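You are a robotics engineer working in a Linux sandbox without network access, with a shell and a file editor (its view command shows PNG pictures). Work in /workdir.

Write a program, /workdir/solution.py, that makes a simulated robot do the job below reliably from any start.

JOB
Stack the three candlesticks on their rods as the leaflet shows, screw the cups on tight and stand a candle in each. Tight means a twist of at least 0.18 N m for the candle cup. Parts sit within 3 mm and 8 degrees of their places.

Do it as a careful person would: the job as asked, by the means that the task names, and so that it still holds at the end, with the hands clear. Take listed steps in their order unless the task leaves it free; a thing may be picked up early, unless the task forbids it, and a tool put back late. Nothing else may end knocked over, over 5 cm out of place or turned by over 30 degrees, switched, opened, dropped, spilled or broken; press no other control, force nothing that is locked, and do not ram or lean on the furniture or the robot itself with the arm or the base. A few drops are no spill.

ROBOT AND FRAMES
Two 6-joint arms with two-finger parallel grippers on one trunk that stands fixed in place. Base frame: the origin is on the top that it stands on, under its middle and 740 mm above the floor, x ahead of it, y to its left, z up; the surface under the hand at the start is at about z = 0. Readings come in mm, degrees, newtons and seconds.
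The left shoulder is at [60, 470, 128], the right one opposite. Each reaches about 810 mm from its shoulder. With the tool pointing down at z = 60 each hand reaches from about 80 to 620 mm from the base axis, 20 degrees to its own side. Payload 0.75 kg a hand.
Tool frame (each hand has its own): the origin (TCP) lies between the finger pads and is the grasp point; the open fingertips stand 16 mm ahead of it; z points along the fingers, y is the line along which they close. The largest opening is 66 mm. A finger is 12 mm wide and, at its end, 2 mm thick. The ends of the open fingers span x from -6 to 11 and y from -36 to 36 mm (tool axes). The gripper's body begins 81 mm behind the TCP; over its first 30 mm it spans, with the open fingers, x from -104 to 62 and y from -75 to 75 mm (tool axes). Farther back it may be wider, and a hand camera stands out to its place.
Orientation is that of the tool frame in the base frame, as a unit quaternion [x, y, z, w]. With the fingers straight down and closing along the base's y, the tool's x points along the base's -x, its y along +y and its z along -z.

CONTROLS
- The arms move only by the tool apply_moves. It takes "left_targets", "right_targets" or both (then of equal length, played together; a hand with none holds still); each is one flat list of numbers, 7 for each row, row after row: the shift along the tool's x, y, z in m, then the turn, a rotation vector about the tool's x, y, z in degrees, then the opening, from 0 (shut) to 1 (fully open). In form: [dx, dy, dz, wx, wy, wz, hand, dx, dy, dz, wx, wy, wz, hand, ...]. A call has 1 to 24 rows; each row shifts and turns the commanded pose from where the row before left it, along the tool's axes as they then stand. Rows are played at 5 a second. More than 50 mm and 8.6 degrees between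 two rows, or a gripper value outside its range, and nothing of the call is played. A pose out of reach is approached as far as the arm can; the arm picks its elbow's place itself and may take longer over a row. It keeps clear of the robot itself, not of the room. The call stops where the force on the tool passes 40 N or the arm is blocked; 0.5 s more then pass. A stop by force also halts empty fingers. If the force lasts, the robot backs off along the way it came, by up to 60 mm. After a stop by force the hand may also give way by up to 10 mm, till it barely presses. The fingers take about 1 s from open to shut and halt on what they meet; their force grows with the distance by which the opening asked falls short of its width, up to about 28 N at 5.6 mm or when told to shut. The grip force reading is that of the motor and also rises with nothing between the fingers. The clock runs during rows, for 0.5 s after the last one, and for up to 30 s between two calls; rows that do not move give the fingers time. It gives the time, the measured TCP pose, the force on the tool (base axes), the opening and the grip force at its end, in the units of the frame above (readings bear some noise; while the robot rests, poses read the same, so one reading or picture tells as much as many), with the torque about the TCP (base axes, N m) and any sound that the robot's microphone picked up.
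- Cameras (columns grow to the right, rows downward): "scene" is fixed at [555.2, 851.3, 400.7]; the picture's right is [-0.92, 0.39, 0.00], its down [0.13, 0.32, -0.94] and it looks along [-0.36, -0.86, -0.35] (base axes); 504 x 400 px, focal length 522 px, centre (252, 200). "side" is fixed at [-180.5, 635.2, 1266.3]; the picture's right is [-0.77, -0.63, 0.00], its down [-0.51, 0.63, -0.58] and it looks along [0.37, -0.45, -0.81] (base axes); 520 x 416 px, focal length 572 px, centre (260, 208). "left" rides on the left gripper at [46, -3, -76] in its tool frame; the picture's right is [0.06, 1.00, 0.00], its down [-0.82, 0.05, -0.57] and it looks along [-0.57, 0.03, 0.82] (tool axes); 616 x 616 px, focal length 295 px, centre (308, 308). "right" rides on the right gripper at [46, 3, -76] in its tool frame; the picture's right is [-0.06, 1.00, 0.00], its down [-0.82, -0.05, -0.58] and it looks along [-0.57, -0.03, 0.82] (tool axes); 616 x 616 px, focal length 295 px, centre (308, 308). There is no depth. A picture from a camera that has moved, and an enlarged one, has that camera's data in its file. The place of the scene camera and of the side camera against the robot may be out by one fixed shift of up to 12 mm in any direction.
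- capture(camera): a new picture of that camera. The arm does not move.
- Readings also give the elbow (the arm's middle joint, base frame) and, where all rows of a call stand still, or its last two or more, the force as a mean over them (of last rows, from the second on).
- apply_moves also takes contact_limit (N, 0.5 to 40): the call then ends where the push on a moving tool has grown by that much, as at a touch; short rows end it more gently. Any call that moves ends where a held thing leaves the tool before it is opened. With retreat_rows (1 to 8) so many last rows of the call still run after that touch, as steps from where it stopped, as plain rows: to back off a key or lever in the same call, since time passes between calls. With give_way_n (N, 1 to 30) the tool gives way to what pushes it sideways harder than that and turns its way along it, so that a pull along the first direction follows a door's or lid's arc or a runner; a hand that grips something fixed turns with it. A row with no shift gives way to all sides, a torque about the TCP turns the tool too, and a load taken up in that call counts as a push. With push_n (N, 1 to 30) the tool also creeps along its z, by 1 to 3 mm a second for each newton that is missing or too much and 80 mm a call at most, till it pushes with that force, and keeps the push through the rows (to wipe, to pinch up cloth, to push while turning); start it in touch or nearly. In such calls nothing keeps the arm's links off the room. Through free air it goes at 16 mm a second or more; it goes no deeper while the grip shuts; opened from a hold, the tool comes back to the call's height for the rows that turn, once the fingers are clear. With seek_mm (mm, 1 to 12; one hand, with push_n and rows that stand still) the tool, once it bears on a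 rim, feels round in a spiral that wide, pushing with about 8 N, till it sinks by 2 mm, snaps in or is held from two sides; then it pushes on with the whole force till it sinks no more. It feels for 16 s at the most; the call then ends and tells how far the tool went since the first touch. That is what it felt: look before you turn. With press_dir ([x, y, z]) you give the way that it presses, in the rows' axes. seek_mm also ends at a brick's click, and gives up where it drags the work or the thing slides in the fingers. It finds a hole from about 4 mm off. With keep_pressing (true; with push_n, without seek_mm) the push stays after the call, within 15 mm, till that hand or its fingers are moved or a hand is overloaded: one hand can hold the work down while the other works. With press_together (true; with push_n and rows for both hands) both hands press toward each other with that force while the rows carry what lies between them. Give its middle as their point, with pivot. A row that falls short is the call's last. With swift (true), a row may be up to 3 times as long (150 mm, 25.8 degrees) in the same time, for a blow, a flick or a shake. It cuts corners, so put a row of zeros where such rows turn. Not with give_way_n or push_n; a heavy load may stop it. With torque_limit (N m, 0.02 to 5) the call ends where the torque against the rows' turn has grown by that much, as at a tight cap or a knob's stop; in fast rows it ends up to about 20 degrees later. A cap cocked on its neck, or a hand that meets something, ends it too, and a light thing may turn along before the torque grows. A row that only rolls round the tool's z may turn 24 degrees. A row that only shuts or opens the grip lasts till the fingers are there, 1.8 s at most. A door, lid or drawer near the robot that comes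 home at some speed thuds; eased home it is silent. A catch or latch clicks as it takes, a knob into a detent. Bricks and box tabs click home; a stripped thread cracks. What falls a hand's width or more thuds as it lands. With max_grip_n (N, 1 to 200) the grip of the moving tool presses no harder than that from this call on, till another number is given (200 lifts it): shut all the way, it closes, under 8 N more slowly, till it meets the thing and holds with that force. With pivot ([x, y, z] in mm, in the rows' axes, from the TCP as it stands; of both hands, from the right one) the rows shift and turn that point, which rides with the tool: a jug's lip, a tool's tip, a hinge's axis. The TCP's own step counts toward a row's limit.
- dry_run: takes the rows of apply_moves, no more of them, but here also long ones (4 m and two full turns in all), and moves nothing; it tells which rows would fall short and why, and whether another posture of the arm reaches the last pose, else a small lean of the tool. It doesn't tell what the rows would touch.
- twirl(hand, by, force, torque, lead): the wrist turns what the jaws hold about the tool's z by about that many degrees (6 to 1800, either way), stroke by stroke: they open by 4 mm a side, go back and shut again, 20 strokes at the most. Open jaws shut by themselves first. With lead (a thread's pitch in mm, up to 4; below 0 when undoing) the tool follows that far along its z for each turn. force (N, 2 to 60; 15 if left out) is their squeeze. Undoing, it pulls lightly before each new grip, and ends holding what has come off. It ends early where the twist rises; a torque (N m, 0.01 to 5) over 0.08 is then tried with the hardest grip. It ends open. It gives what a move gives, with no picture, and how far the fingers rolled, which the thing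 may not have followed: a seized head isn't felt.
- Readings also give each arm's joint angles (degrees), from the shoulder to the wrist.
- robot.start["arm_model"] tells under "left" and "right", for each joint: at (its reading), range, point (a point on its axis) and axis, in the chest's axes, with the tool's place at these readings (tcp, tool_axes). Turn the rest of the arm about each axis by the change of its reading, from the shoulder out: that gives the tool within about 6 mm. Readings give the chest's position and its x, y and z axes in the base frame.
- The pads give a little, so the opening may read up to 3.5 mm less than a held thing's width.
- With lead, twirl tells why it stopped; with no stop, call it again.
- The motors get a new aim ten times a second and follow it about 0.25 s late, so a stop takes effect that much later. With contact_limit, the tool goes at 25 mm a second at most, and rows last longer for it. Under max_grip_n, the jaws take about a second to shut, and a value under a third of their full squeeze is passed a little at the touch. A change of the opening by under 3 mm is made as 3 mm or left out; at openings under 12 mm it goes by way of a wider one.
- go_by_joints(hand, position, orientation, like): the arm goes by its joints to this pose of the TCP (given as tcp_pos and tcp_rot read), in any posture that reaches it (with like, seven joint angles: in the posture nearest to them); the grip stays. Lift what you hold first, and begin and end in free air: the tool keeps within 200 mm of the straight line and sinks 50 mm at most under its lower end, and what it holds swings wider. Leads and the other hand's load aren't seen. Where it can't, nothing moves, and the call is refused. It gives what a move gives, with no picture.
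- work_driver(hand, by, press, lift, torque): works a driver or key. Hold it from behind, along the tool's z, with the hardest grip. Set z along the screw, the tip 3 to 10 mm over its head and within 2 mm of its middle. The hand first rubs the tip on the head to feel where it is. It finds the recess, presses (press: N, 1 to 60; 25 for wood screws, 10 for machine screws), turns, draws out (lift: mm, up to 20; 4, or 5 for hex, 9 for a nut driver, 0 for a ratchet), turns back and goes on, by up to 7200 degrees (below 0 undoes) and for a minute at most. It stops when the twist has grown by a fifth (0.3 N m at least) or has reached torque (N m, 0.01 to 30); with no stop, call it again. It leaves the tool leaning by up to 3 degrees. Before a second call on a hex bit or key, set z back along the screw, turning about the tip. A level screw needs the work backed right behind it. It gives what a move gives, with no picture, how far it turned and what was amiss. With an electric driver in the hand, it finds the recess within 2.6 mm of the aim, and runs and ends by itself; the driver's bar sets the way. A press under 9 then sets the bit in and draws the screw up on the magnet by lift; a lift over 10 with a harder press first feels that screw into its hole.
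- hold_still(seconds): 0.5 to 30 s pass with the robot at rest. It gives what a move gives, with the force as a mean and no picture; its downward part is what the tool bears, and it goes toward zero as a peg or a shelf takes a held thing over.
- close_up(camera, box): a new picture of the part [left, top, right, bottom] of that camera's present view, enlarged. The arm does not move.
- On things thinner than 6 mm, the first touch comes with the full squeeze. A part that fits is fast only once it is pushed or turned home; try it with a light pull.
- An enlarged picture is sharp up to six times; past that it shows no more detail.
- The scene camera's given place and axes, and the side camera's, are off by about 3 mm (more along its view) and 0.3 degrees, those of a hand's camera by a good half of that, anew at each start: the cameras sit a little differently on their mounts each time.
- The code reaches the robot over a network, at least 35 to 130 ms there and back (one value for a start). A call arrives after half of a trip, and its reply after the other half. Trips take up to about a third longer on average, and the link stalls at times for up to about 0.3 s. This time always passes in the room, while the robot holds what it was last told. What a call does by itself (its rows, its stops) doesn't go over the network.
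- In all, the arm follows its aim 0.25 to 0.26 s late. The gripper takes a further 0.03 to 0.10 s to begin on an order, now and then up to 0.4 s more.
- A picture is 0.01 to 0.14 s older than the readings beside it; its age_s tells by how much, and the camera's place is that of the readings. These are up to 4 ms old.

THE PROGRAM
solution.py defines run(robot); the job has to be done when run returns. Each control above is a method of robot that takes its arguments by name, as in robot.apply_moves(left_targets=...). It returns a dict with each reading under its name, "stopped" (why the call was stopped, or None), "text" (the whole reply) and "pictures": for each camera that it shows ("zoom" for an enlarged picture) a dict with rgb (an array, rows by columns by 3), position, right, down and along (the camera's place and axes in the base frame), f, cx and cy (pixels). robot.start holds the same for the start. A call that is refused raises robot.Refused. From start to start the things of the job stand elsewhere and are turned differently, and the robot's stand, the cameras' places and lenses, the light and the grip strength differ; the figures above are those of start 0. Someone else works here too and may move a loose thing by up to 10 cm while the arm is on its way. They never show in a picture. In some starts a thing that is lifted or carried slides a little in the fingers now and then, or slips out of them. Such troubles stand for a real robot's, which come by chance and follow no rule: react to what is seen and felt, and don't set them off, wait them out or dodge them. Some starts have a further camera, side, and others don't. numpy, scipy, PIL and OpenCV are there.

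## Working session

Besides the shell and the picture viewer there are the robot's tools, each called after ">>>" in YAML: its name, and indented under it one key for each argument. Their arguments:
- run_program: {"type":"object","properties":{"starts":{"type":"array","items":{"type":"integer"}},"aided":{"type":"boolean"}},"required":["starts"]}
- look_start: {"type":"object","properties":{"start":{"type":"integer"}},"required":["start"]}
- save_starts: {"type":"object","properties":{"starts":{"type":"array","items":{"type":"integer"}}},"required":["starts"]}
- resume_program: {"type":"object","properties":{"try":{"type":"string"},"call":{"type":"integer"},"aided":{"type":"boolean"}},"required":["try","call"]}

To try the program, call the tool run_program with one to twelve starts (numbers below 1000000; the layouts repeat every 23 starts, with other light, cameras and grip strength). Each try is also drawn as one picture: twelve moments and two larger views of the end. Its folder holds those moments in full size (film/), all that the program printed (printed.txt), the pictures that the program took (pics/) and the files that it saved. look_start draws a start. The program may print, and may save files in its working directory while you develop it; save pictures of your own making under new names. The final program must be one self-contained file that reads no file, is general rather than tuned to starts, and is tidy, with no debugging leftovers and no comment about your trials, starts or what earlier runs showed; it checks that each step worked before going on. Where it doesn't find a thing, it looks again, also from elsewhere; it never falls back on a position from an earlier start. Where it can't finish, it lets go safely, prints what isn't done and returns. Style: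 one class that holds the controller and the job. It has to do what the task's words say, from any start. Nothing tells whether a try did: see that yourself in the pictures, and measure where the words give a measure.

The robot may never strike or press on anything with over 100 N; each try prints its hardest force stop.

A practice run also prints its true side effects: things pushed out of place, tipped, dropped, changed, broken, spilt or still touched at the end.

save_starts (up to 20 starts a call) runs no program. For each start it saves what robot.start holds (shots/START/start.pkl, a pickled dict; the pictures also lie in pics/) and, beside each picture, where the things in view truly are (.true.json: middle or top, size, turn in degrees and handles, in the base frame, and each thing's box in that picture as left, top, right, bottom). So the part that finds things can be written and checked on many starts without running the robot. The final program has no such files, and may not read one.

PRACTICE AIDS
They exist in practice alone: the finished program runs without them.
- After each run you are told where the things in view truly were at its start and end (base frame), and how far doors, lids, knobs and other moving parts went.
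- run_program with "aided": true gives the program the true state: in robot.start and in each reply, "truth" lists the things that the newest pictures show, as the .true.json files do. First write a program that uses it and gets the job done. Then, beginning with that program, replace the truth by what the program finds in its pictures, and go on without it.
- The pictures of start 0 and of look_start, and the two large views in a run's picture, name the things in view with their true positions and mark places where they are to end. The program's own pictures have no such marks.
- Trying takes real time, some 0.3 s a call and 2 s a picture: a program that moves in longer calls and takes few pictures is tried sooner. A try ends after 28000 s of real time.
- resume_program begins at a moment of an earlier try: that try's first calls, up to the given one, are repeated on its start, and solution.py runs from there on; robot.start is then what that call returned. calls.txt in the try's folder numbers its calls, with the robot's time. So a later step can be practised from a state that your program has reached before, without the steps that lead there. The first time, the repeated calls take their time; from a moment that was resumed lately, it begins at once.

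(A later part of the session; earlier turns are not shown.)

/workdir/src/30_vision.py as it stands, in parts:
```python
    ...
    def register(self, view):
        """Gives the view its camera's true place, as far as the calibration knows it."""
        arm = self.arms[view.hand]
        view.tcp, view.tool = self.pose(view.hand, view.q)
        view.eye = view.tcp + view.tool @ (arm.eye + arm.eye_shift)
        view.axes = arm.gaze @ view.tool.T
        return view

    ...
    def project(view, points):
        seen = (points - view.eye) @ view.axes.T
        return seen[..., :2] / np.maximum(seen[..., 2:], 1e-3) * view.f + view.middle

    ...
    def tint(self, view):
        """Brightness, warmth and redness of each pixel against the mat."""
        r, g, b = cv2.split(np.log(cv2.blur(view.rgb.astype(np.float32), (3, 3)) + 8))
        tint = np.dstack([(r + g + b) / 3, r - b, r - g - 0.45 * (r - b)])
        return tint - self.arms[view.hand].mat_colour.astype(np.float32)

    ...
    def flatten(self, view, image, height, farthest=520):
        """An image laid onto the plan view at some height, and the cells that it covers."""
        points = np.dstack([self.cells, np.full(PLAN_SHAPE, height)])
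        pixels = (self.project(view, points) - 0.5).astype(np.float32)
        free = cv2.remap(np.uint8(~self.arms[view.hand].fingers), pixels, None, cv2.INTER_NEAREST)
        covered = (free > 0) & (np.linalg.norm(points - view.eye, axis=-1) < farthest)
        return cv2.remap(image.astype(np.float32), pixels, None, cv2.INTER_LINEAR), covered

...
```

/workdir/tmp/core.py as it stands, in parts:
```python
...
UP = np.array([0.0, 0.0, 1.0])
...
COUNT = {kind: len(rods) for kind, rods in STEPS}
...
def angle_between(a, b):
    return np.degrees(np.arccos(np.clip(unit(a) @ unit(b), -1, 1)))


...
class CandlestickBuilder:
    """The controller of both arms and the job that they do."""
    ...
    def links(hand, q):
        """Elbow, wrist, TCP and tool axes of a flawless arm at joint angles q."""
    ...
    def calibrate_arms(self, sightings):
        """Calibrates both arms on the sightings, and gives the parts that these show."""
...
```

```bash
cd /workdir; cat src/40_survey.py exp/e1.py tools/build.py tools/truth.py; head -40 tmp/top.txt
```

```text
    # ---- Calibration ---------------------------------------------------------------------

    def calibrate_camera(self, hand, views):
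        """Finds the open fingers in the pictures, and from them where the camera sits."""
        arm, view = self.arms[hand], views[0]
        stack = np.sort([np.log(v.rgb[..., 0] + 8.0) for v in views], 0)
        backlit = np.exp(stack[len(views) // 2:].mean(0)).astype(np.float32)
        rays, levels = [], []
        for side in (-1, 1):
            corner = view.tcp + view.tool @ (FINGER_CORNER + [0, side * FULL_GAP / 2, 0])
            left, top = self.project(view, corner).astype(int) - 30
            patch = cv2.resize(backlit[top:top + 60, left:left + 60], None, fx=4, fy=4,
                               interpolation=cv2.INTER_CUBIC)
            levels.append(np.percentile(patch, [8, 60]).mean())
            rows, columns = np.nonzero(patch < levels[-1])
            ahead = -rows - 0.8 * side * columns
            tip = ahead > ahead.max() - 2
            pixel = (np.array([columns[tip].mean(), rows[tip].mean()]) + 0.5) / 4 + [left, top]
            rays.append(self.ray(view, pixel) @ view.tool)
        lengths = np.linalg.lstsq(np.array([-rays[0], rays[1]]).T, [0, FULL_GAP, 0], rcond=None)[0]
        shift = FINGER_CORNER - arm.eye - lengths @ rays / 2
        if np.linalg.norm(shift) < 9:
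            arm.eye_shift = shift
        dark = np.uint8(backlit < np.mean(levels))
        dark[:200] = 0
        dark = cv2.morphologyEx(dark, cv2.MORPH_CLOSE, np.ones((61, 61)))
        arm.fingers = cv2.dilate(dark, np.ones((7, 7))) > 0
        middle = (abs(self.cells[..., 0] - 345) < 135) & (abs(self.cells[..., 1] + 40) < 340)
        flats = [self.flatten(v, self.tint(v), MAT_TOP) for v in views]
        arm.mat_colour += np.median(np.vstack([tint[seen & middle] for tint, seen in flats]), 0)

    @staticmethod
    def resting_height(kind, axis):
        """The height of a part's centre over its lowest point."""
        r, z = SECTION[kind].T
        return (r * np.hypot(axis[0], axis[1]) - z * axis[2]).max()

    def update(self, sighting):
        """Brings a sighting up to date with the calibration."""
        view = self.register(sighting.view)
        sighting.centre = view.eye + sighting.seen @ view.axes
        sighting.axis = sighting.seen_axis @ view.axes

    @staticmethod
    def weight(sighting):
        return sighting.score ** 2 * 400 / np.linalg.norm(sighting.seen)

    def group(self, sightings, radius):
        """Gathers sightings of the same part, the best supported part first."""
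        def same(a, b):
            offset = a.centre - b.centre
            return a.kind == b.kind and np.linalg.norm(offset * [1, 1, 0.5]) < radius

        weights = np.array([self.weight(s) for s in sightings])
        linked = np.array([[same(a, b) for b in sightings] for a in sightings])
        left, groups = np.ones(len(sightings), bool), []
        while left.any():
            support = (linked & left) @ weights * left
            members = linked[support.argmax()] & left
            left &= ~members
            seen = [sightings[i] for i in np.nonzero(members)[0]]
            agreed = [sum(self.weight(b) for b in seen if abs(a.axis @ b.axis) > 0.99) for a in seen]
            best = seen[int(np.argmax(agreed + weights[members]))]
            axes = [s.axis * np.sign(s.axis @ best.axis) * self.weight(s)
                    for s in seen if abs(s.axis @ best.axis) > 0.99]
            groups.append(Record(
                kind=best.kind, sightings=seen, support=support.max(), axis=unit(sum(axes)),
                centre=np.average([s.centre for s in seen], 0, weights[members])))
        return groups

    def adjust(self, groups, rounds=6):
        """Fits both arms' errors so that all sightings of each part agree."""
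        sightings = [s for g in groups for s in g.sightings]
        owner = np.array([i for i, g in enumerate(groups) for _ in g.sightings])
        seen = np.array([s.seen for s in sightings])
        distance = np.linalg.norm(seen, axis=1)
        across = np.array([frame(v).T for v in seen])
        sure = np.array([min(s.score / 0.35, 1) ** 2 for s in sightings])
        size = np.array([RADIUS[s.kind] for s in sightings])
        lateral = 0.25 + distance / 700
        radial = lateral * (1 + distance / size / 4)
        scale = sure[:, None] / np.c_[lateral, lateral, radial]
        flat = np.array([g.axis[2] > 0.99 for g in groups])
        rest = np.array([HALF[g.kind] + MAT_TOP for g in groups])
        prior = np.radians([[1.0, 2, 2.5, 2.5, 2.5, 2.5], [0.6] * 6, [0.6] * 6, [0.6] * 6])
        prior[3, 3:] = 5.0
        prior = np.tile(prior.ravel(), 2)
        picks = {hand: np.array([s.view.hand == hand for s in sightings]) for hand in SIDE}
        q = np.array([s.view.q for s in sightings])

        def residuals(x):
            centres, local = x[48:].reshape(-1, 3), np.zeros_like(seen)
            for errors, (hand, pick) in zip((x[:48] * prior).reshape(2, 4, 6), picks.items()):
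                arm = self.arms[hand]
                position, rotation = self.pose(hand, q[pick], errors)
                offset = np.einsum("nij,ni->nj", rotation, centres[owner[pick]] - position)
                local[pick] = (offset - arm.eye - arm.eye_shift) @ arm.gaze.T
            misfit = np.einsum("nij,nj->ni", across, local - seen) * scale
            return np.r_[misfit.ravel(), (centres[:, 2] - rest)[flat] / 0.5, x[:48]]

        x = np.r_[np.ravel([arm.errors for arm in self.arms.values()]) / prior,
                  np.ravel([g.centre for g in groups])]
        for tolerance in np.geomspace(12, 1.5, rounds):
            now = residuals(x)
            slopes = np.array([residuals(x + step) - now for step in np.eye(len(x)) * 1e-3]).T * 1e3
            trust = 1 / (1 + (now / tolerance) ** 2)
            trust[-48:] = 1
            weighted = slopes.T * trust
            x -= np.linalg.solve(weighted @ slopes + np.eye(len(x)) * 1e-5, weighted @ now)
        for arm, errors in zip(self.arms.values(), (x[:48] * prior).reshape(2, 4, 6)):
            arm.errors = errors
        for group, centre in zip(groups, x[48:].reshape(-1, 3)):
            group.centre = centre
        for sighting in sightings:
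            self.update(sighting)

    def calibrate_arms(self, sightings):
        """Calibrates both arms on the sightings, and gives the parts that these show."""
        for radius in (40, 20, 10):
            groups = [g for g in self.group(sightings, radius) if len(g.sightings) > 1]
            self.adjust(groups)
            for sighting in sightings:
                self.update(sighting)
        return self.group(sightings, 12)
import pickle,time
np.set_printoptions(precision=2,suppress=True,linewidth=200)
SURVEY=[(180,270,300,0,0),(290,250,300,0,8),(400,230,300,0,14),(400,400,280,10,10),(260,420,260,-10,0),(300,300,270,-90,5),(300,120,270,-70,15),(250,100,270,-10,0),(380,120,270,-30,10),(360,200,260,100,5),(330,220,270,-150,0)]
def run(robot):
    cv2.setNumThreads(1)
    B=CandlestickBuilder(robot); LOG=[]; t0=time.time()
    drive=B.drive
    def logged(hand,corners,*a,**k):
        s=drive(hand,corners,*a,**k); arm=B.arms[hand]; LOG.append((hand,corners[-1],B.joints(hand),arm.command,arm.heading.copy(),s,B.state[hand+'_force']))
        if s: print('stop',s)
        return s
    B.drive=logged
    def at(h,x,y,z,yaw,lean): return B.solve(h,np.array([x,y*SIDE[h],z],float),facing_down(yaw*SIDE[h],lean))[0]
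    for h in SIDE:
        B.sync(h); p,R=B.tool(h); B.drive(h,[at(h,(p[0]+260)/2,(p[1]*SIDE[h]+470)/2,290,-30,0),at(h,260,470,290,0,0)])
    views=[];S=[]
    for h in SIDE:
        mine=[]
        for k in (0,2,5,9):
            B.drive(h,[at(h,*SURVEY[k])]); mine.append(B.capture(h))
        B.calibrate_camera(h,mine)
        for v in SURVEY:
            B.drive(h,[at(h,*v)]); view=B.capture(h); views.append(view); S+=B.spot(view,COUNT)
        B.drive(h,[at(h,260,470,290,0,0)])
    print('time',time.time()-t0,time.process_time(),len(S))
    for v in views+[s.view for s in S]:
        if v.rgb.ndim==3: v.rgb=cv2.imencode('.jpg',v.rgb,[cv2.IMWRITE_JPEG_QUALITY,96,cv2.IMWRITE_JPEG_SAMPLING_FACTOR,cv2.IMWRITE_JPEG_SAMPLING_FACTOR_444])[1].ravel()
    pickle.dump((robot.start.get('truth'),B.arms,views,S,LOG),open('log.pkl','wb'))
import glob,sys
parts=sorted(glob.glob('/workdir/src/[0-8]*.py'))
src=''.join(open(p).read() for p in parts)
open('/workdir/tmp/core.py','w').write(src)
if len(sys.argv)>1:
    tail=open('/workdir/src/90_run.py').read() if sys.argv[1]=='final' else '\n\n'+open(sys.argv[1]).read()
    open('/workdir/solution.py','w').write(src+tail)
print(len(src.splitlines()),'lines')
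import json,glob,sys,os
for s in sys.argv[1:]:
    things={}
    for f in glob.glob(f'shots/{s}/pics/*.true.json'):
        for t in json.load(open(f))['things']:
            things[(t['name'],tuple(t['centre']))]=t
    print('start',s,len(things), [os.path.basename(f) for f in glob.glob(f'shots/{s}/pics/*.png')])
    for k in sorted(things):
        t=things[k]; print('  ',t['name'],t['centre'],t['size'],t['yaw'],t['tilt'],t['foot_top_z'],{a:b for a,b in t.items() if a not in('name','centre','size','yaw','tilt','foot_top_z','box')})
  PID USER      PR  NI    VIRT    RES    SHR S  %CPU  %MEM     TIME+ COMMAND
    1 root      10 -10   70724  17620  10036 S   0.0   0.4   0:11.13 process_a+
    2 root      20   0       0      0      0 S   0.0   0.0   0:00.00 kthreadd
    3 root      20   0       0      0      0 S   0.0   0.0   0:00.00 pool_work+
    4 root       0 -20       0      0      0 I   0.0   0.0   0:00.00 kworker/R+
    5 root       0 -20       0      0      0 I   0.0   0.0   0:00.00 kworker/R+
  PID USER      PR  NI    VIRT    RES    SHR S  %CPU  %MEM     TIME+ COMMAND
 2282 agent     20   0  442124 135228  52512 S  24.8   3.3   0:04.56 python3.13
    1 root      10 -10   70168  17104  10036 S   0.0   0.4   0:11.36 process_a+
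    2 root      20   0       0      0      0 S   0.0   0.0   0:00.00 kthreadd
    3 root      20   0       0      0      0 S   0.0   0.0   0:00.00 pool_work+
    4 root       0 -20       0      0      0 I   0.0   0.0   0:00.00 kworker/R+
  PID USER      PR  NI    VIRT    RES    SHR S  %CPU  %MEM     TIME+ COMMAND
 2278 agent     20   0  490824 184056  52356 R  91.1   4.5   0:12.60 python3.13
 2262 agent     20   0  489624 182784  52300 R  33.6   4.5   0:13.08 python3.13
 2282 agent     20   0  474452 167756  52512 R  24.0   4.1   0:11.19 python3.13
 2286 agent     20   0  486792 180140  52472 S  19.2   4.4   0:12.50 python3.13
    1 root      10 -10   71216  18092  10036 S   4.8   0.4   0:11.73 process_a+
  PID USER      PR  NI    VIRT    RES    SHR S  %CPU  %MEM     TIME+ COMMAND
 2278 agent     20   0  519728 213076  52356 R  87.4   5.2   0:19.30 python3.13
 2282 agent     20   0  503608 197104  52512 R  72.8   4.8   0:18.30 python3.13
 2262 agent     20   0  514084 207380  52300 R  24.3   5.1   0:19.89 python3.13
 2286 agent     20   0  509608 203072  52472 S   9.7   5.0   0:20.63 python3.13
    1 root      10 -10   71248  18144  10036 S   4.9   0.4   0:12.06 process_a+
  PID USER      PR  NI    VIRT    RES    SHR S  %CPU  %MEM     TIME+ COMMAND
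    1 root      10 -10   71748  18676  10036 S   0.0   0.5   0:12.43 process_a+
    2 root      20   0       0      0      0 S   0.0   0.0   0:00.00 kthreadd
    3 root      20   0       0      0      0 S   0.0   0.0   0:00.00 pool_work+
    4 root       0 -20       0      0      0 I   0.0   0.0   0:00.00 kworker/R+
    5 root       0 -20       0      0      0 I   0.0   0.0   0:00.00 kworker/R+
  PID USER      PR  NI    VIRT    RES    SHR S  %CPU  %MEM     TIME+ COMMAND
 2286 agent     20   0  543452 237052  52472 R  99.1   5.8   0:27.82 python3.13
    1 root      10 -10   72272  19200  10036 S   0.0   0.5   0:12.73 process_a+
    2 root      20   0       0      0      0 S   0.0   0.0   0:00.00 kthreadd
    3 root      20   0       0      0      0 S   0.0   0.0   0:00.00 pool_work+
    4 root       0 -20       0      0      0 I   0.0   0.0   0:00.00 kworker/R+
```

View /workdir/start0/pics/000_side.png

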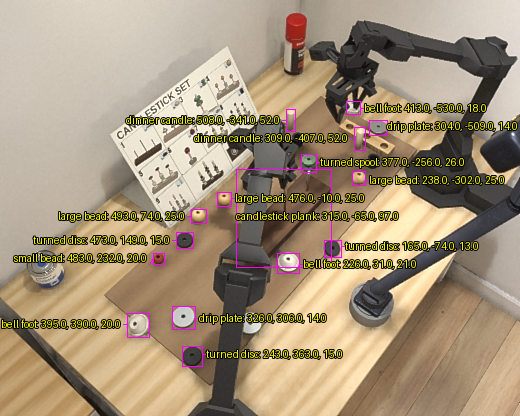

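```bash
cd /workdir; ls runs/010_start23 runs/010_start23/pics | head -30; cat tmp/o2.py tmp/o3.py; python3 tools/truth.py 0
```

```text
runs/010_start23:
calls.txt
film
film.png
log.pkl
pics
printed.txt
solution.py

runs/010_start23/pics:
000_left.json
000_left.png
000_right.json
000_right.png
000_scene.json
000_scene.png
000_side.json
000_side.png
008_left.json
008_left.png
010_left.json
010_left.png
013_left.json
013_left.png
017_left.json
017_left.png
020_left.json
020_left.png
021_zoom.json
021_zoom.png
import sys,pickle,glob,time; sys.path.insert(0,'tmp')
from core import *
np.set_printoptions(precision=1,suppress=True,linewidth=200)
KIND={'bell foot':'foot','large bead':'large bead','turned disc':'disc','drip plate':'plate','small bead':'small bead','turned spool':'spool','dinner candle':'candle'}
for f in sorted(glob.glob('tmp/sv_*.pkl')):
    if len(sys.argv)>2 and sys.argv[2] not in f: continue
    T,B,views,S=pickle.load(open(f,'rb')); t=time.process_time()
    G=B.calibrate_arms(S); print(f,len(S),round(time.process_time()-t,1))
    errs=[]
    for kind in COUNT:
        gs=[g for g in G if g.kind==kind]
        print('  ',kind,[(round(float(g.support),2),len(g.sightings)) for g in gs[:COUNT[kind]]],'|',[(round(float(g.support),2),len(g.sightings),g.centre.round().tolist()) for g in gs[COUNT[kind]:COUNT[kind]+2]])
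        for g in gs[:COUNT[kind]]:
            tt=[t for t in T if KIND.get(t['name'])==kind]
            t=min(tt,key=lambda t:np.linalg.norm(g.centre-t['centre'])) if tt else None
            ok=t and np.linalg.norm(g.centre-t['centre'])<25
            if ok: errs.append(g.centre-t['centre']+(g.axis*3 if kind=='candle' else 0))
            if sys.argv[1]=='v': print('       ',g.centre,round(angle_between(g.axis,UP)),errs[-1] if ok else '',t['tilt'] if ok else '',np.array([s.score*100 for s in g.sightings]).round(),np.array([s.colour*10 for s in g.sightings]).round())
    print('   matched',len(errs),'of',len([t for t in T if t['name'] in KIND]),np.mean(errs,0),np.std(errs,0))
import sys,pickle,glob,time; sys.path.insert(0,'tmp')
from core import *
np.set_printoptions(precision=1,suppress=True,linewidth=200)
def tile(B,s,view=None,size=200,text=''):
    v=view or s.view; u=B.project(v,s.centre); r=max(np.abs(B.outline(v,s.kind,s.centre,s.axis)[1]-u).max()*1.25,16); k=size/2/r
    M=np.array([[k,0,size/2-k*(u[0]-.5)-.5],[0,k,size/2-k*(u[1]-.5)-.5]]); im=cv2.warpAffine(v.rgb,M,(size,size),flags=cv2.INTER_CUBIC)
    for p in (B.outline(v,s.kind,s.centre,s.axis)[1]-u)*k+size/2-.5: cv2.circle(im,tuple(int(x*16) for x in p),12,(0,80,255),-1,cv2.LINE_AA,4)
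    cv2.putText(im,'%s %.2f %.1f z%.0f t%.0f'%(s.kind[:7],s.score,s.colour,s.centre[2],angle_between(s.axis,UP)),(2,12),0,.42,(255,0,255),1,cv2.LINE_AA)
    cv2.putText(im,text or '%.0f %.0f'%tuple(s.centre[:2]),(2,size-5),0,.42,(255,0,255),1,cv2.LINE_AA)
    return im
def sheet(ims,cols=9,f='tmp/m.png'):
    ims=ims+[0*ims[0]]*(-len(ims)%cols); cv2.imwrite(f,np.vstack([np.hstack(ims[i:i+cols]) for i in range(0,len(ims),cols)])[:,:,::-1])
if __name__=='__main__':
    T,B,views,S=pickle.load(open('tmp/sv_start%s.pkl'%sys.argv[1],'rb'))
    S=[s for s in S if s.kind in sys.argv[2].split(',')]; print(len(S))
    sheet([tile(B,s) for s in S[::max(1,len(S)//54)][:63]])
start 0 16 ['000_scene.png', '000_left.png', '000_right.png', '000_side.png']
   bell foot [226.0, 31.0, 21.0] [54.0, 51.0, 24.0] -3.0 0 [9.0, 33.0] {}
   bell foot [395.0, 390.0, 20.0] [54.0, 51.0, 24.0] -93.0 19 [-1.0, 40.0] {}
   bell foot [413.0, -530.0, 18.0] [54.0, 51.0, 24.0] -44.0 13 [-3.0, 38.0] {}
   candlestick plank [315.0, -65.0, 97.0] [300.0, 90.0, 176.0] -90.0 0 [9.0, 185.0] {}
   dinner candle [309.0, -407.0, 52.0] [22.0, 22.0, 86.0] 34.0 0 [9.0, 95.0] {}
   dinner candle [508.0, -341.0, 52.0] [22.0, 22.0, 86.0] -71.0 0 [9.0, 95.0] {}
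   drip plate [304.0, -509.0, 14.0] [54.0, 51.0, 10.0] 77.0 0 [9.0, 19.0] {}
   drip plate [326.0, 306.0, 14.0] [54.0, 51.0, 10.0] 39.0 0 [9.0, 19.0] {}
   large bead [238.0, -302.0, 25.0] [38.0, 36.0, 32.0] 130.0 0 [9.0, 41.0] {}
   large bead [476.0, -10.0, 25.0] [38.0, 36.0, 32.0] 37.0 0 [9.0, 41.0] {}
   large bead [493.0, 74.0, 25.0] [38.0, 36.0, 32.0] -100.0 0 [9.0, 41.0] {}
   small bead [483.0, 232.0, 20.0] [28.0, 27.0, 21.0] 134.0 0 [9.0, 30.0] {}
   turned disc [165.0, -74.0, 13.0] [44.0, 42.0, 12.0] 90.0 24 [-1.0, 27.0] {}
   turned disc [243.0, 363.0, 15.0] [44.0, 42.0, 12.0] 11.0 0 [9.0, 21.0] {}
   turned disc [473.0, 149.0, 15.0] [44.0, 42.0, 12.0] -55.0 0 [9.0, 21.0] {}
   turned spool [377.0, -256.0, 26.0] [40.0, 38.0, 34.0] -154.0 0 [9.0, 43.0] {}
```

```bash
cd /workdir; export OMP_NUM_THREADS=1; python3 tools/build.py; cat > tmp/ld.py <<'E'
import sys,pickle,glob,time; sys.path.insert(0,'/workdir/tmp')
from core import *
np.set_printoptions(precision=1,suppress=True,linewidth=200)
KIND={'bell foot':'foot','large bead':'large bead','turned disc':'disc','drip plate':'plate','small bead':'small bead','turned spool':'spool','dinner candle':'candle'}
def truth(start):
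    import json
    things={}
    for f in glob.glob(f'/workdir/shots/{start%23}/pics/*.true.json'):
        for t in json.load(open(f))['things']: things[(t['name'],tuple(t['centre']))]=t
    return list(things.values())
def load(d):
    T,arms,views,S,LOG=pickle.load(open(d+'/log.pkl','rb'))[:5]
    st=int(d.split('start')[-1])
    start=pickle.load(open(f'/workdir/shots/{st%23}/start.pkl','rb'))
    B=CandlestickBuilder(Record(start=start)); B.arms=arms
    for v in views+[s.view for s in S]:
        if v.rgb.ndim==1: v.rgb=cv2.imdecode(v.rgb,1)
    return T or truth(st),B,views,S,LOG
E
cat > tmp/o2.py <<'E'
from ld import *
for f in sorted(glob.glob('runs/%s_*'%sys.argv[2])):
    if len(sys.argv)>3 and not f.endswith(sys.argv[3]): continue
    T,B,views,S,LOG=load(f); t=time.process_time()
    G=B.calibrate_arms(S); print(f,len(S),round(time.process_time()-t,1))
    errs=[]
    for kind in COUNT:
        gs=[g for g in G if g.kind==kind]
        print('  ',kind,[(round(float(g.support),2),len(g.sightings)) for g in gs[:COUNT[kind]]],'|',[(round(float(g.support),2),len(g.sightings),g.centre.round().tolist()) for g in gs[COUNT[kind]:COUNT[kind]+2]])
        for g in gs[:COUNT[kind]]:
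            tt=[t for t in T if KIND.get(t['name'])==kind]
            t=min(tt,key=lambda t:np.linalg.norm(g.centre-t['centre'])) if tt else None
            ok=t and np.linalg.norm(g.centre-t['centre'])<25
            if ok: errs.append(g.centre-t['centre']+(g.axis*3 if kind=='candle' else 0))
            if sys.argv[1]=='v': print('       ',g.centre,round(angle_between(g.axis,UP)),errs[-1] if ok else '',t['tilt'] if ok else '',np.array([s.score*100 for s in g.sightings]).round(),np.array([s.colour*10 for s in g.sightings]).round())
    print('   matched',len(errs),'of',len([t for t in T if t['name'] in KIND]),np.mean(errs,0),np.std(errs,0))
E
python3 tmp/o2.py v 010 23; python3 tmp/o2.py n 010
```

```text
798 lines
runs/010_start23 147 0.6
   foot [(2.0, 9), (1.15, 6), (0.18, 1)] | []
        [227.3  32.8  20. ] 1 [ 1.3  1.8 -1. ] 0 [48. 45. 49. 51. 49. 44. 44. 47. 46.] [7. 7. 8. 8. 7. 7. 7. 8. 7.]
        [390.3 397.1  18.9] 19 [-4.7  7.1 -1.1] 19 [42. 40. 39. 48. 46. 43.] [9. 8. 8. 9. 8. 8.]
        [ 423.8 -526.7   16.1] 13 [10.8  3.3 -1.9] 13 [40.] [8.]
   spool [(1.91, 6)] | []
        [ 383.5 -251.2   25.3] 0 [ 6.5  4.8 -0.7] 0 [50. 53. 56. 54. 48. 55.] [9. 9. 9. 9. 9. 9.]
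   large bead [(1.22, 7), (0.61, 4), (0.37, 2)] | [(0.24, 3, [460.0, -33.0, 56.0]), (0.16, 1, [451.0, -13.0, 52.0])]
        [ 245.2 -299.6   24.4] 0 [ 7.2  2.4 -0.6] 0 [39. 32. 40. 41. 38. 42. 40.] [8. 8. 8. 8. 8. 8. 8.]
        [494.3  80.8  23.4] 0 [ 1.3  6.8 -1.6] 0 [29. 42. 38. 43.] [8. 8. 8. 7.]
        [478.4  -2.5  24.6] 0 [ 2.4  7.5 -0.4] 0 [42. 44.] [7. 8.]
   disc [(2.42, 7), (2.09, 7), (1.22, 5)] | []
        [238.1 366.2  14.8] 0 [-4.9  3.2 -0.2] 0 [57. 61. 60. 52. 55. 54. 58.] [9. 9. 8. 9. 9. 8. 8.]
        [472.4 156.2  14.6] 0 [-0.6  7.2 -0.4] 0 [50. 58. 55. 53. 50. 55. 57.] [8. 9. 8. 9. 9. 9. 9.]
        [167.7 -72.3  13.4] 24 [2.7 1.7 0.4] 24 [25. 53. 57. 50. 50.] [7. 8. 9. 8. 8.]
   small bead [(2.42, 8)] | []
        [481.1 239.4  19. ] 0 [-1.9  7.4 -1. ] 0 [53. 58. 54. 56. 55. 56. 50. 55.] [9. 9. 8. 9. 9. 9. 8. 9.]
   plate [(2.23, 7), (2.07, 7), (0.56, 2)] | []
        [190.7 220.   13.8] 0   [52. 60. 58. 55. 53. 54. 54.] [8. 7. 7. 8. 7. 7. 8.]
        [322.2 310.6  14.1] 0 [-3.8  4.6  0.1] 0 [48. 52. 50. 58. 50. 49. 55.] [8. 9. 7. 8. 8. 8. 8.]
        [ 314.3 -506.2   13.8] 0 [10.3  2.8 -0.2] 0 [50. 54.] [8. 7.]
   cup [(1.57, 6), (1.32, 5), (1.14, 5)] | [(0.09, 1, [62.0, 367.0, 70.0])]
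        [463.  -85.6  27.5] 0   [51. 49. 51. 52. 49. 49.] [6. 7. 7. 7. 8. 7.]
        [ 246.6 -372.1   27.3] 0   [47. 48. 50. 49. 49.] [8. 8. 8. 7. 8.]
        [ 458.6 -299.6   27.4] 0   [46. 42. 46. 50. 46.] [8. 9. 8. 7. 8.]
   candle [(1.13, 7), (0.88, 3), (0.83, 4)] | [(0.39, 2, [527.0, -222.0, 34.0]), (0.33, 2, [552.0, -159.0, -1.0])]
        [ 492.3 -178.6   48.5] 0   [39. 46. 41. 30. 43. 38. 33.] [4. 5. 4. 4. 5. 6. 6.]
        [ 318.  -403.1   49.2] 0 [9.  3.9 0.2] 0 [48. 54. 49.] [6. 5. 5.]
        [ 516.3 -334.6   48.4] 0 [ 8.2  6.4 -0.6] 0 [47. 46. 43. 45.] [5. 6. 5. 3.]
   matched 15 of 15 [ 2.9  4.7 -0.6] [5.3 2.1 0.6]
runs/010_start23 147 0.6
   foot [(2.0, 9), (1.15, 6), (0.18, 1)] | []
   spool [(1.91, 6)] | []
   large bead [(1.22, 7), (0.61, 4), (0.37, 2)] | [(0.24, 3, [460.0, -33.0, 56.0]), (0.16, 1, [451.0, -13.0, 52.0])]
   disc [(2.42, 7), (2.09, 7), (1.22, 5)] | []
   small bead [(2.42, 8)] | []
   plate [(2.23, 7), (2.07, 7), (0.56, 2)] | []
   cup [(1.57, 6), (1.32, 5), (1.14, 5)] | [(0.09, 1, [62.0, 367.0, 70.0])]
   candle [(1.13, 7), (0.88, 3), (0.83, 4)] | [(0.39, 2, [527.0, -222.0, 34.0]), (0.33, 2, [552.0, -159.0, -1.0])]
   matched 15 of 15 [ 2.9  4.7 -0.6] [5.3 2.1 0.6]
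runs/010_start28 132 0.5
   foot [(1.69, 7), (1.18, 5), (0.64, 4)] | []
   spool [(0.73, 3)] | []
   large bead [(0.91, 5), (0.87, 5), (0.11, 1)] | [(0.09, 1, [375.0, -409.0, 9.0]), (0.08, 1, [459.0, -93.0, 50.0])]
   disc [(2.02, 6), (1.65, 6), (0.89, 4)] | []
   small bead [(2.28, 7)] | []
   plate [(2.85, 10), (2.37, 7), (1.92, 7)] | []
   cup [(1.46, 5), (1.2, 5), (0.24, 3)] | [(0.08, 1, [132.0, -63.0, 49.0])]
   candle [(2.08, 7), (2.01, 6), (1.54, 5)] | [(0.22, 1, [532.0, -143.0, 28.0]), (0.21, 1, [545.0, -136.0, 10.0])]
   matched 15 of 15 [ 2.5  1.9 -1. ] [0.9 1.  1.6]
runs/010_start31 146 0.5
   foot [(1.31, 7), (1.04, 6), (0.68, 4)] | []
   spool [(0.6, 2)] | []
   large bead [(1.04, 7), (0.98, 7), (0.2, 1)] | [(0.16, 1, [261.0, 90.0, 57.0]), (0.11, 1, [251.0, 178.0, 74.0])]
   disc [(1.67, 7), (1.42, 5), (1.36, 6)] | []
   small bead [(1.8, 7)] | []
   plate [(2.01, 8), (1.86, 7), (0.97, 5)] | [(0.17, 1, [513.0, 109.0, 27.0]), (0.06, 1, [514.0, 6.0, 28.0])]
   cup [(1.91, 9), (1.05, 6), (1.01, 5)] | []
   candle [(1.95, 7), (1.39, 5), (0.35, 2)] | [(0.35, 2, [119.0, -338.0, 7.0]), (0.2, 1, [547.0, -236.0, 2.0])]
   matched 14 of 15 [-1.6  0.9 -0.7] [1.3 0.7 1. ]
runs/010_start43 133 0.5
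   foot [(1.54, 7), (0.62, 3), (0.49, 3)] | [(0.18, 1, [440.0, -185.0, 128.0]), (0.13, 1, [436.0, -104.0, 116.0])]
   spool [(1.66, 8)] | []
   large bead [(0.86, 7), (0.57, 4), (0.2, 2)] | [(0.12, 1, [156.0, 44.0, 55.0]), (0.07, 1, [468.0, -344.0, 11.0])]
   disc [(1.69, 5), (1.43, 5), (1.39, 7)] | []
   small bead [(1.35, 5)] | []
   plate [(2.0, 7), (1.73, 7), (0.62, 3)] | [(0.14, 2, [295.0, 441.0, 15.0])]
   cup [(2.49, 11), (1.68, 7), (1.32, 5)] | []
   candle [(1.49, 5), (0.58, 2), (0.22, 1)] | [(0.21, 1, [521.0, -147.0, 37.0]), (0.21, 1, [547.0, -131.0, 11.0])]
   matched 13 of 15 [-2.   2.9 -0.5] [0.4 0.5 0.7]
```

```bash
cd /workdir; export OMP_NUM_THREADS=1; cat > tmp/p1.py <<'E'
from ld import *
import warnings; warnings.simplefilter('ignore')
out=[]
for f in sorted(glob.glob('runs/010_*')):
    T,B,views,S,LOG=load(f); G=B.calibrate_arms(S)
    for v in views: B.register(v)
    row=[]
    for h in (9,39):
        st=[]
        for v in views:
            im,c=B.flatten(v,v.rgb,h); im[~c]=np.nan; st.append(im)
        row.append(np.nan_to_num(np.nanmedian(st,0)).astype(np.uint8).transpose(1,0,2)[::-1,::-1])
    out.append(np.hstack(row))
cv2.imwrite('tmp/m.png',cv2.resize(np.vstack(out)[:,:,::-1],None,fx=1.3,fy=1.3))
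E
python3 tmp/p1.py
```

```text
(no output)
```

View /workdir/tmp/m.png

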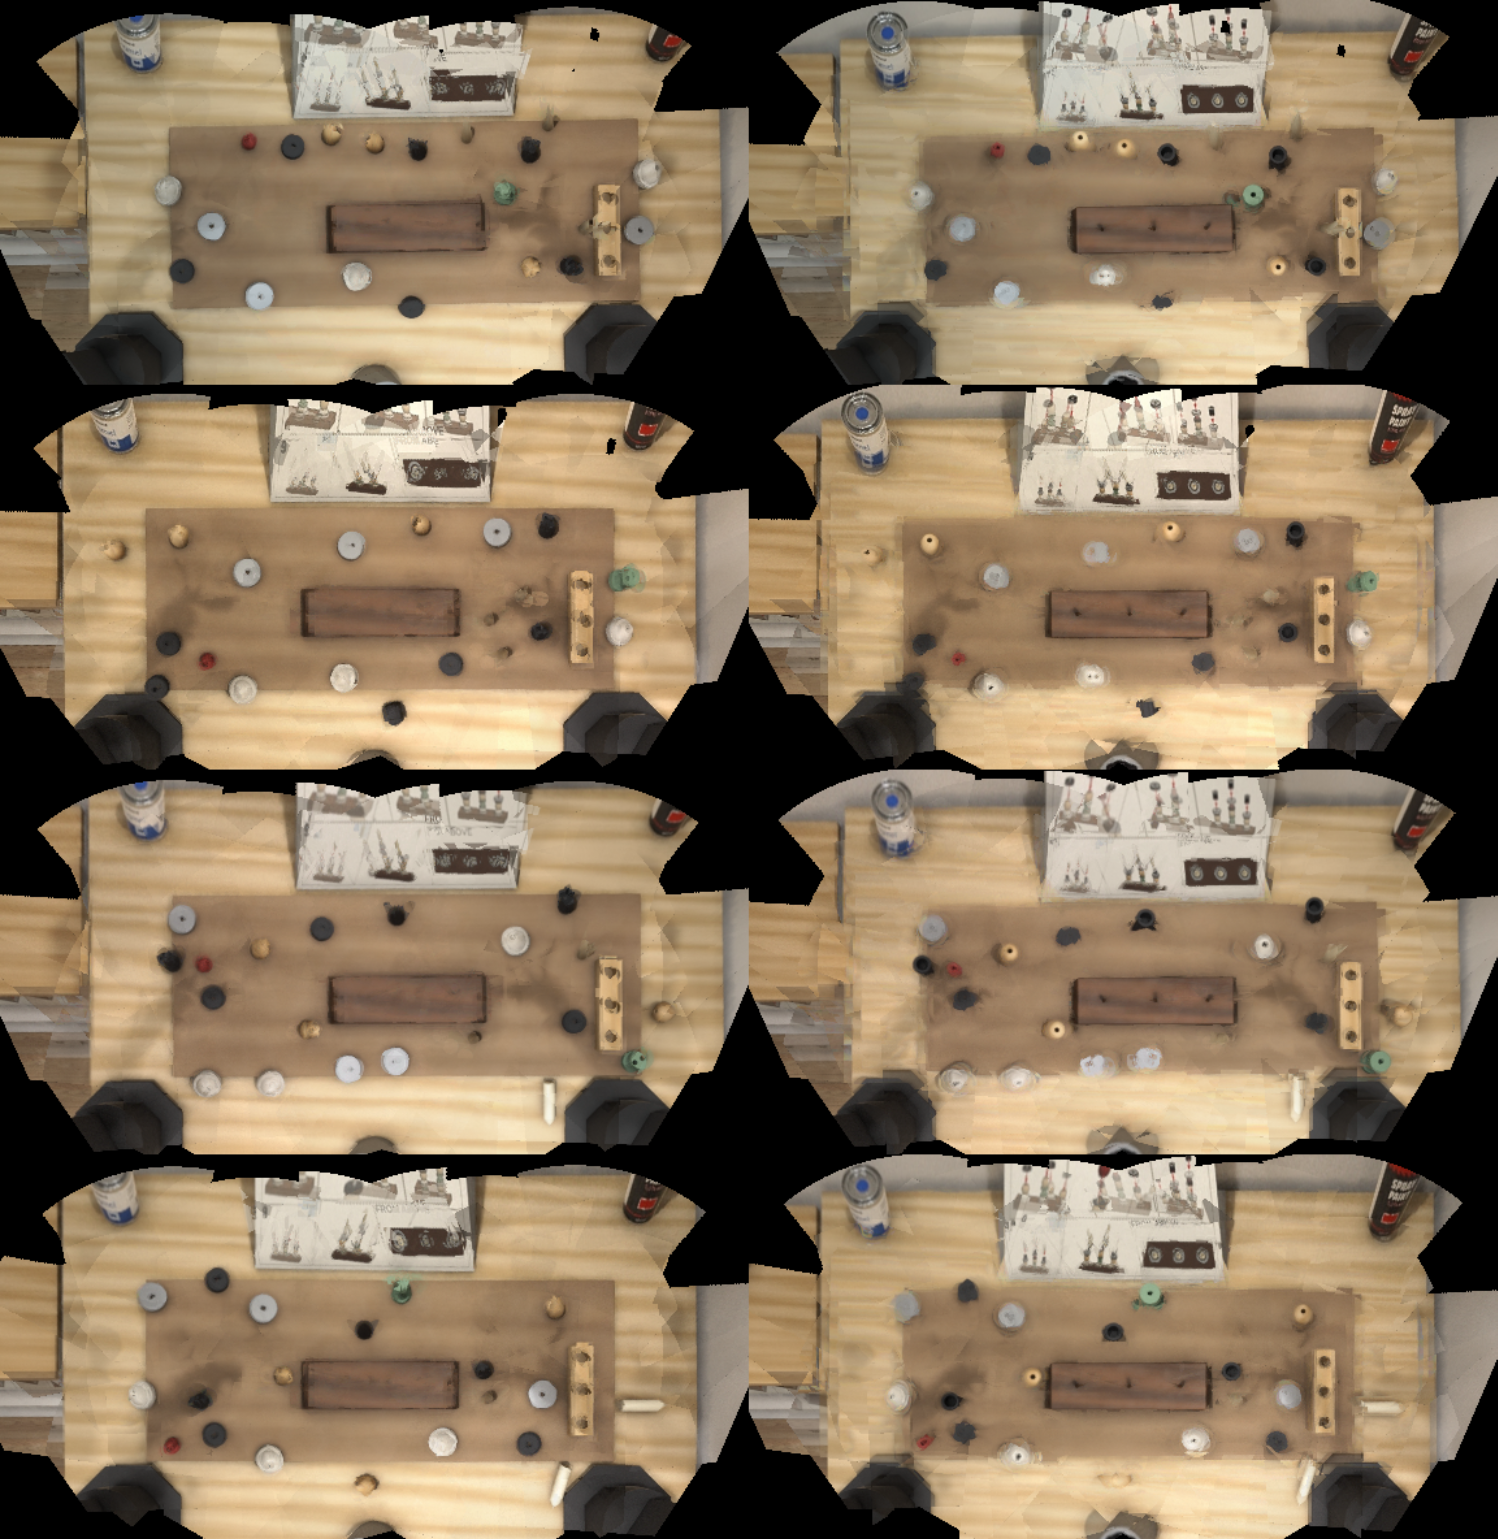

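```bash
cd /workdir; export OMP_NUM_THREADS=1
cat > tmp/p2.py <<'E'
from ld import *
import warnings; warnings.simplefilter('ignore')
np.set_printoptions(precision=2)
E=[];P=[]
for f in sorted(glob.glob('runs/010_*')):
    T,B,views,S,LOG=load(f)
    for h,qg,qm,qc,hd,s,F in LOG: E.append(np.degrees(qm-qg)); P.append(B.links(h,qm)[2]-B.links(h,qg)[2])
print(np.mean(E,0),np.std(E,0),np.abs(E).max(0)); print(np.mean(P,0),np.std(P,0),np.abs(P).max(0))
G=B.calibrate_arms(S)
for v in views: B.register(v)
# leaflet plane sweep
best=[]
u,w=np.meshgrid(np.arange(-130,250,3.),np.arange(20,150,3.))
for lean in range(20,70,3):
  for x0 in range(510,560,4):
    pts=np.dstack([x0+w*np.sin(np.radians(lean)),u-60,w*np.cos(np.radians(lean))]); st=[]
    for v in views:
        px=(B.project(v,pts)-.5).astype(np.float32); free=cv2.remap(np.uint8(~B.arms[v.hand].fingers),px,None,cv2.INTER_NEAREST)>0
        im=cv2.remap(v.rgb[...,1].astype(np.float32),px,None,cv2.INTER_LINEAR); im-=cv2.blur(im,(9,9)); im[~free]=np.nan; st.append(im)
    best.append((np.nanmean(np.nanmean(st,0)**2),lean,x0))
print(sorted(best)[::-1][:6])
out=[]
for h in (9,39):
    st=[]
    for v in views:
        im,c=B.flatten(v,B.tint(v),h); im[~c]=np.nan; st.append(im)
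    m=np.nan_to_num(np.nanmedian(st,0)).transpose(1,0,2)[::-1,::-1]
    out.append(np.vstack([m[...,0]*150+128,m[...,1]*300+128,m[...,2]*1500+128]))
cv2.imwrite('tmp/m.png',np.hstack(out).clip(0,255))
E
python3 tmp/p2.py
```

```text
[ 0.01 -0.03  0.03 -0.   -0.01 -0.01] [0.16 0.18 0.28 0.15 0.22 0.28] [0.47 0.55 1.11 0.45 0.93 1.18]
[-0.04  0.01  0.07] [0.87 0.74 0.72] [2.3 2.7 2.8]
[(np.float32(1088.0391), 29, 538), (np.float32(1040.7638), 32, 534), (np.float32(1038.4878), 26, 542), (np.float32(1002.73517), 32, 530), (np.float32(1002.0968), 29, 534), (np.float32(973.9637), 35, 530)][ WARN:0@4.977] global loadsave.cpp:1063 imwrite_ Unsupported depth image for selected encoder is fallbacked to CV_8U.
```

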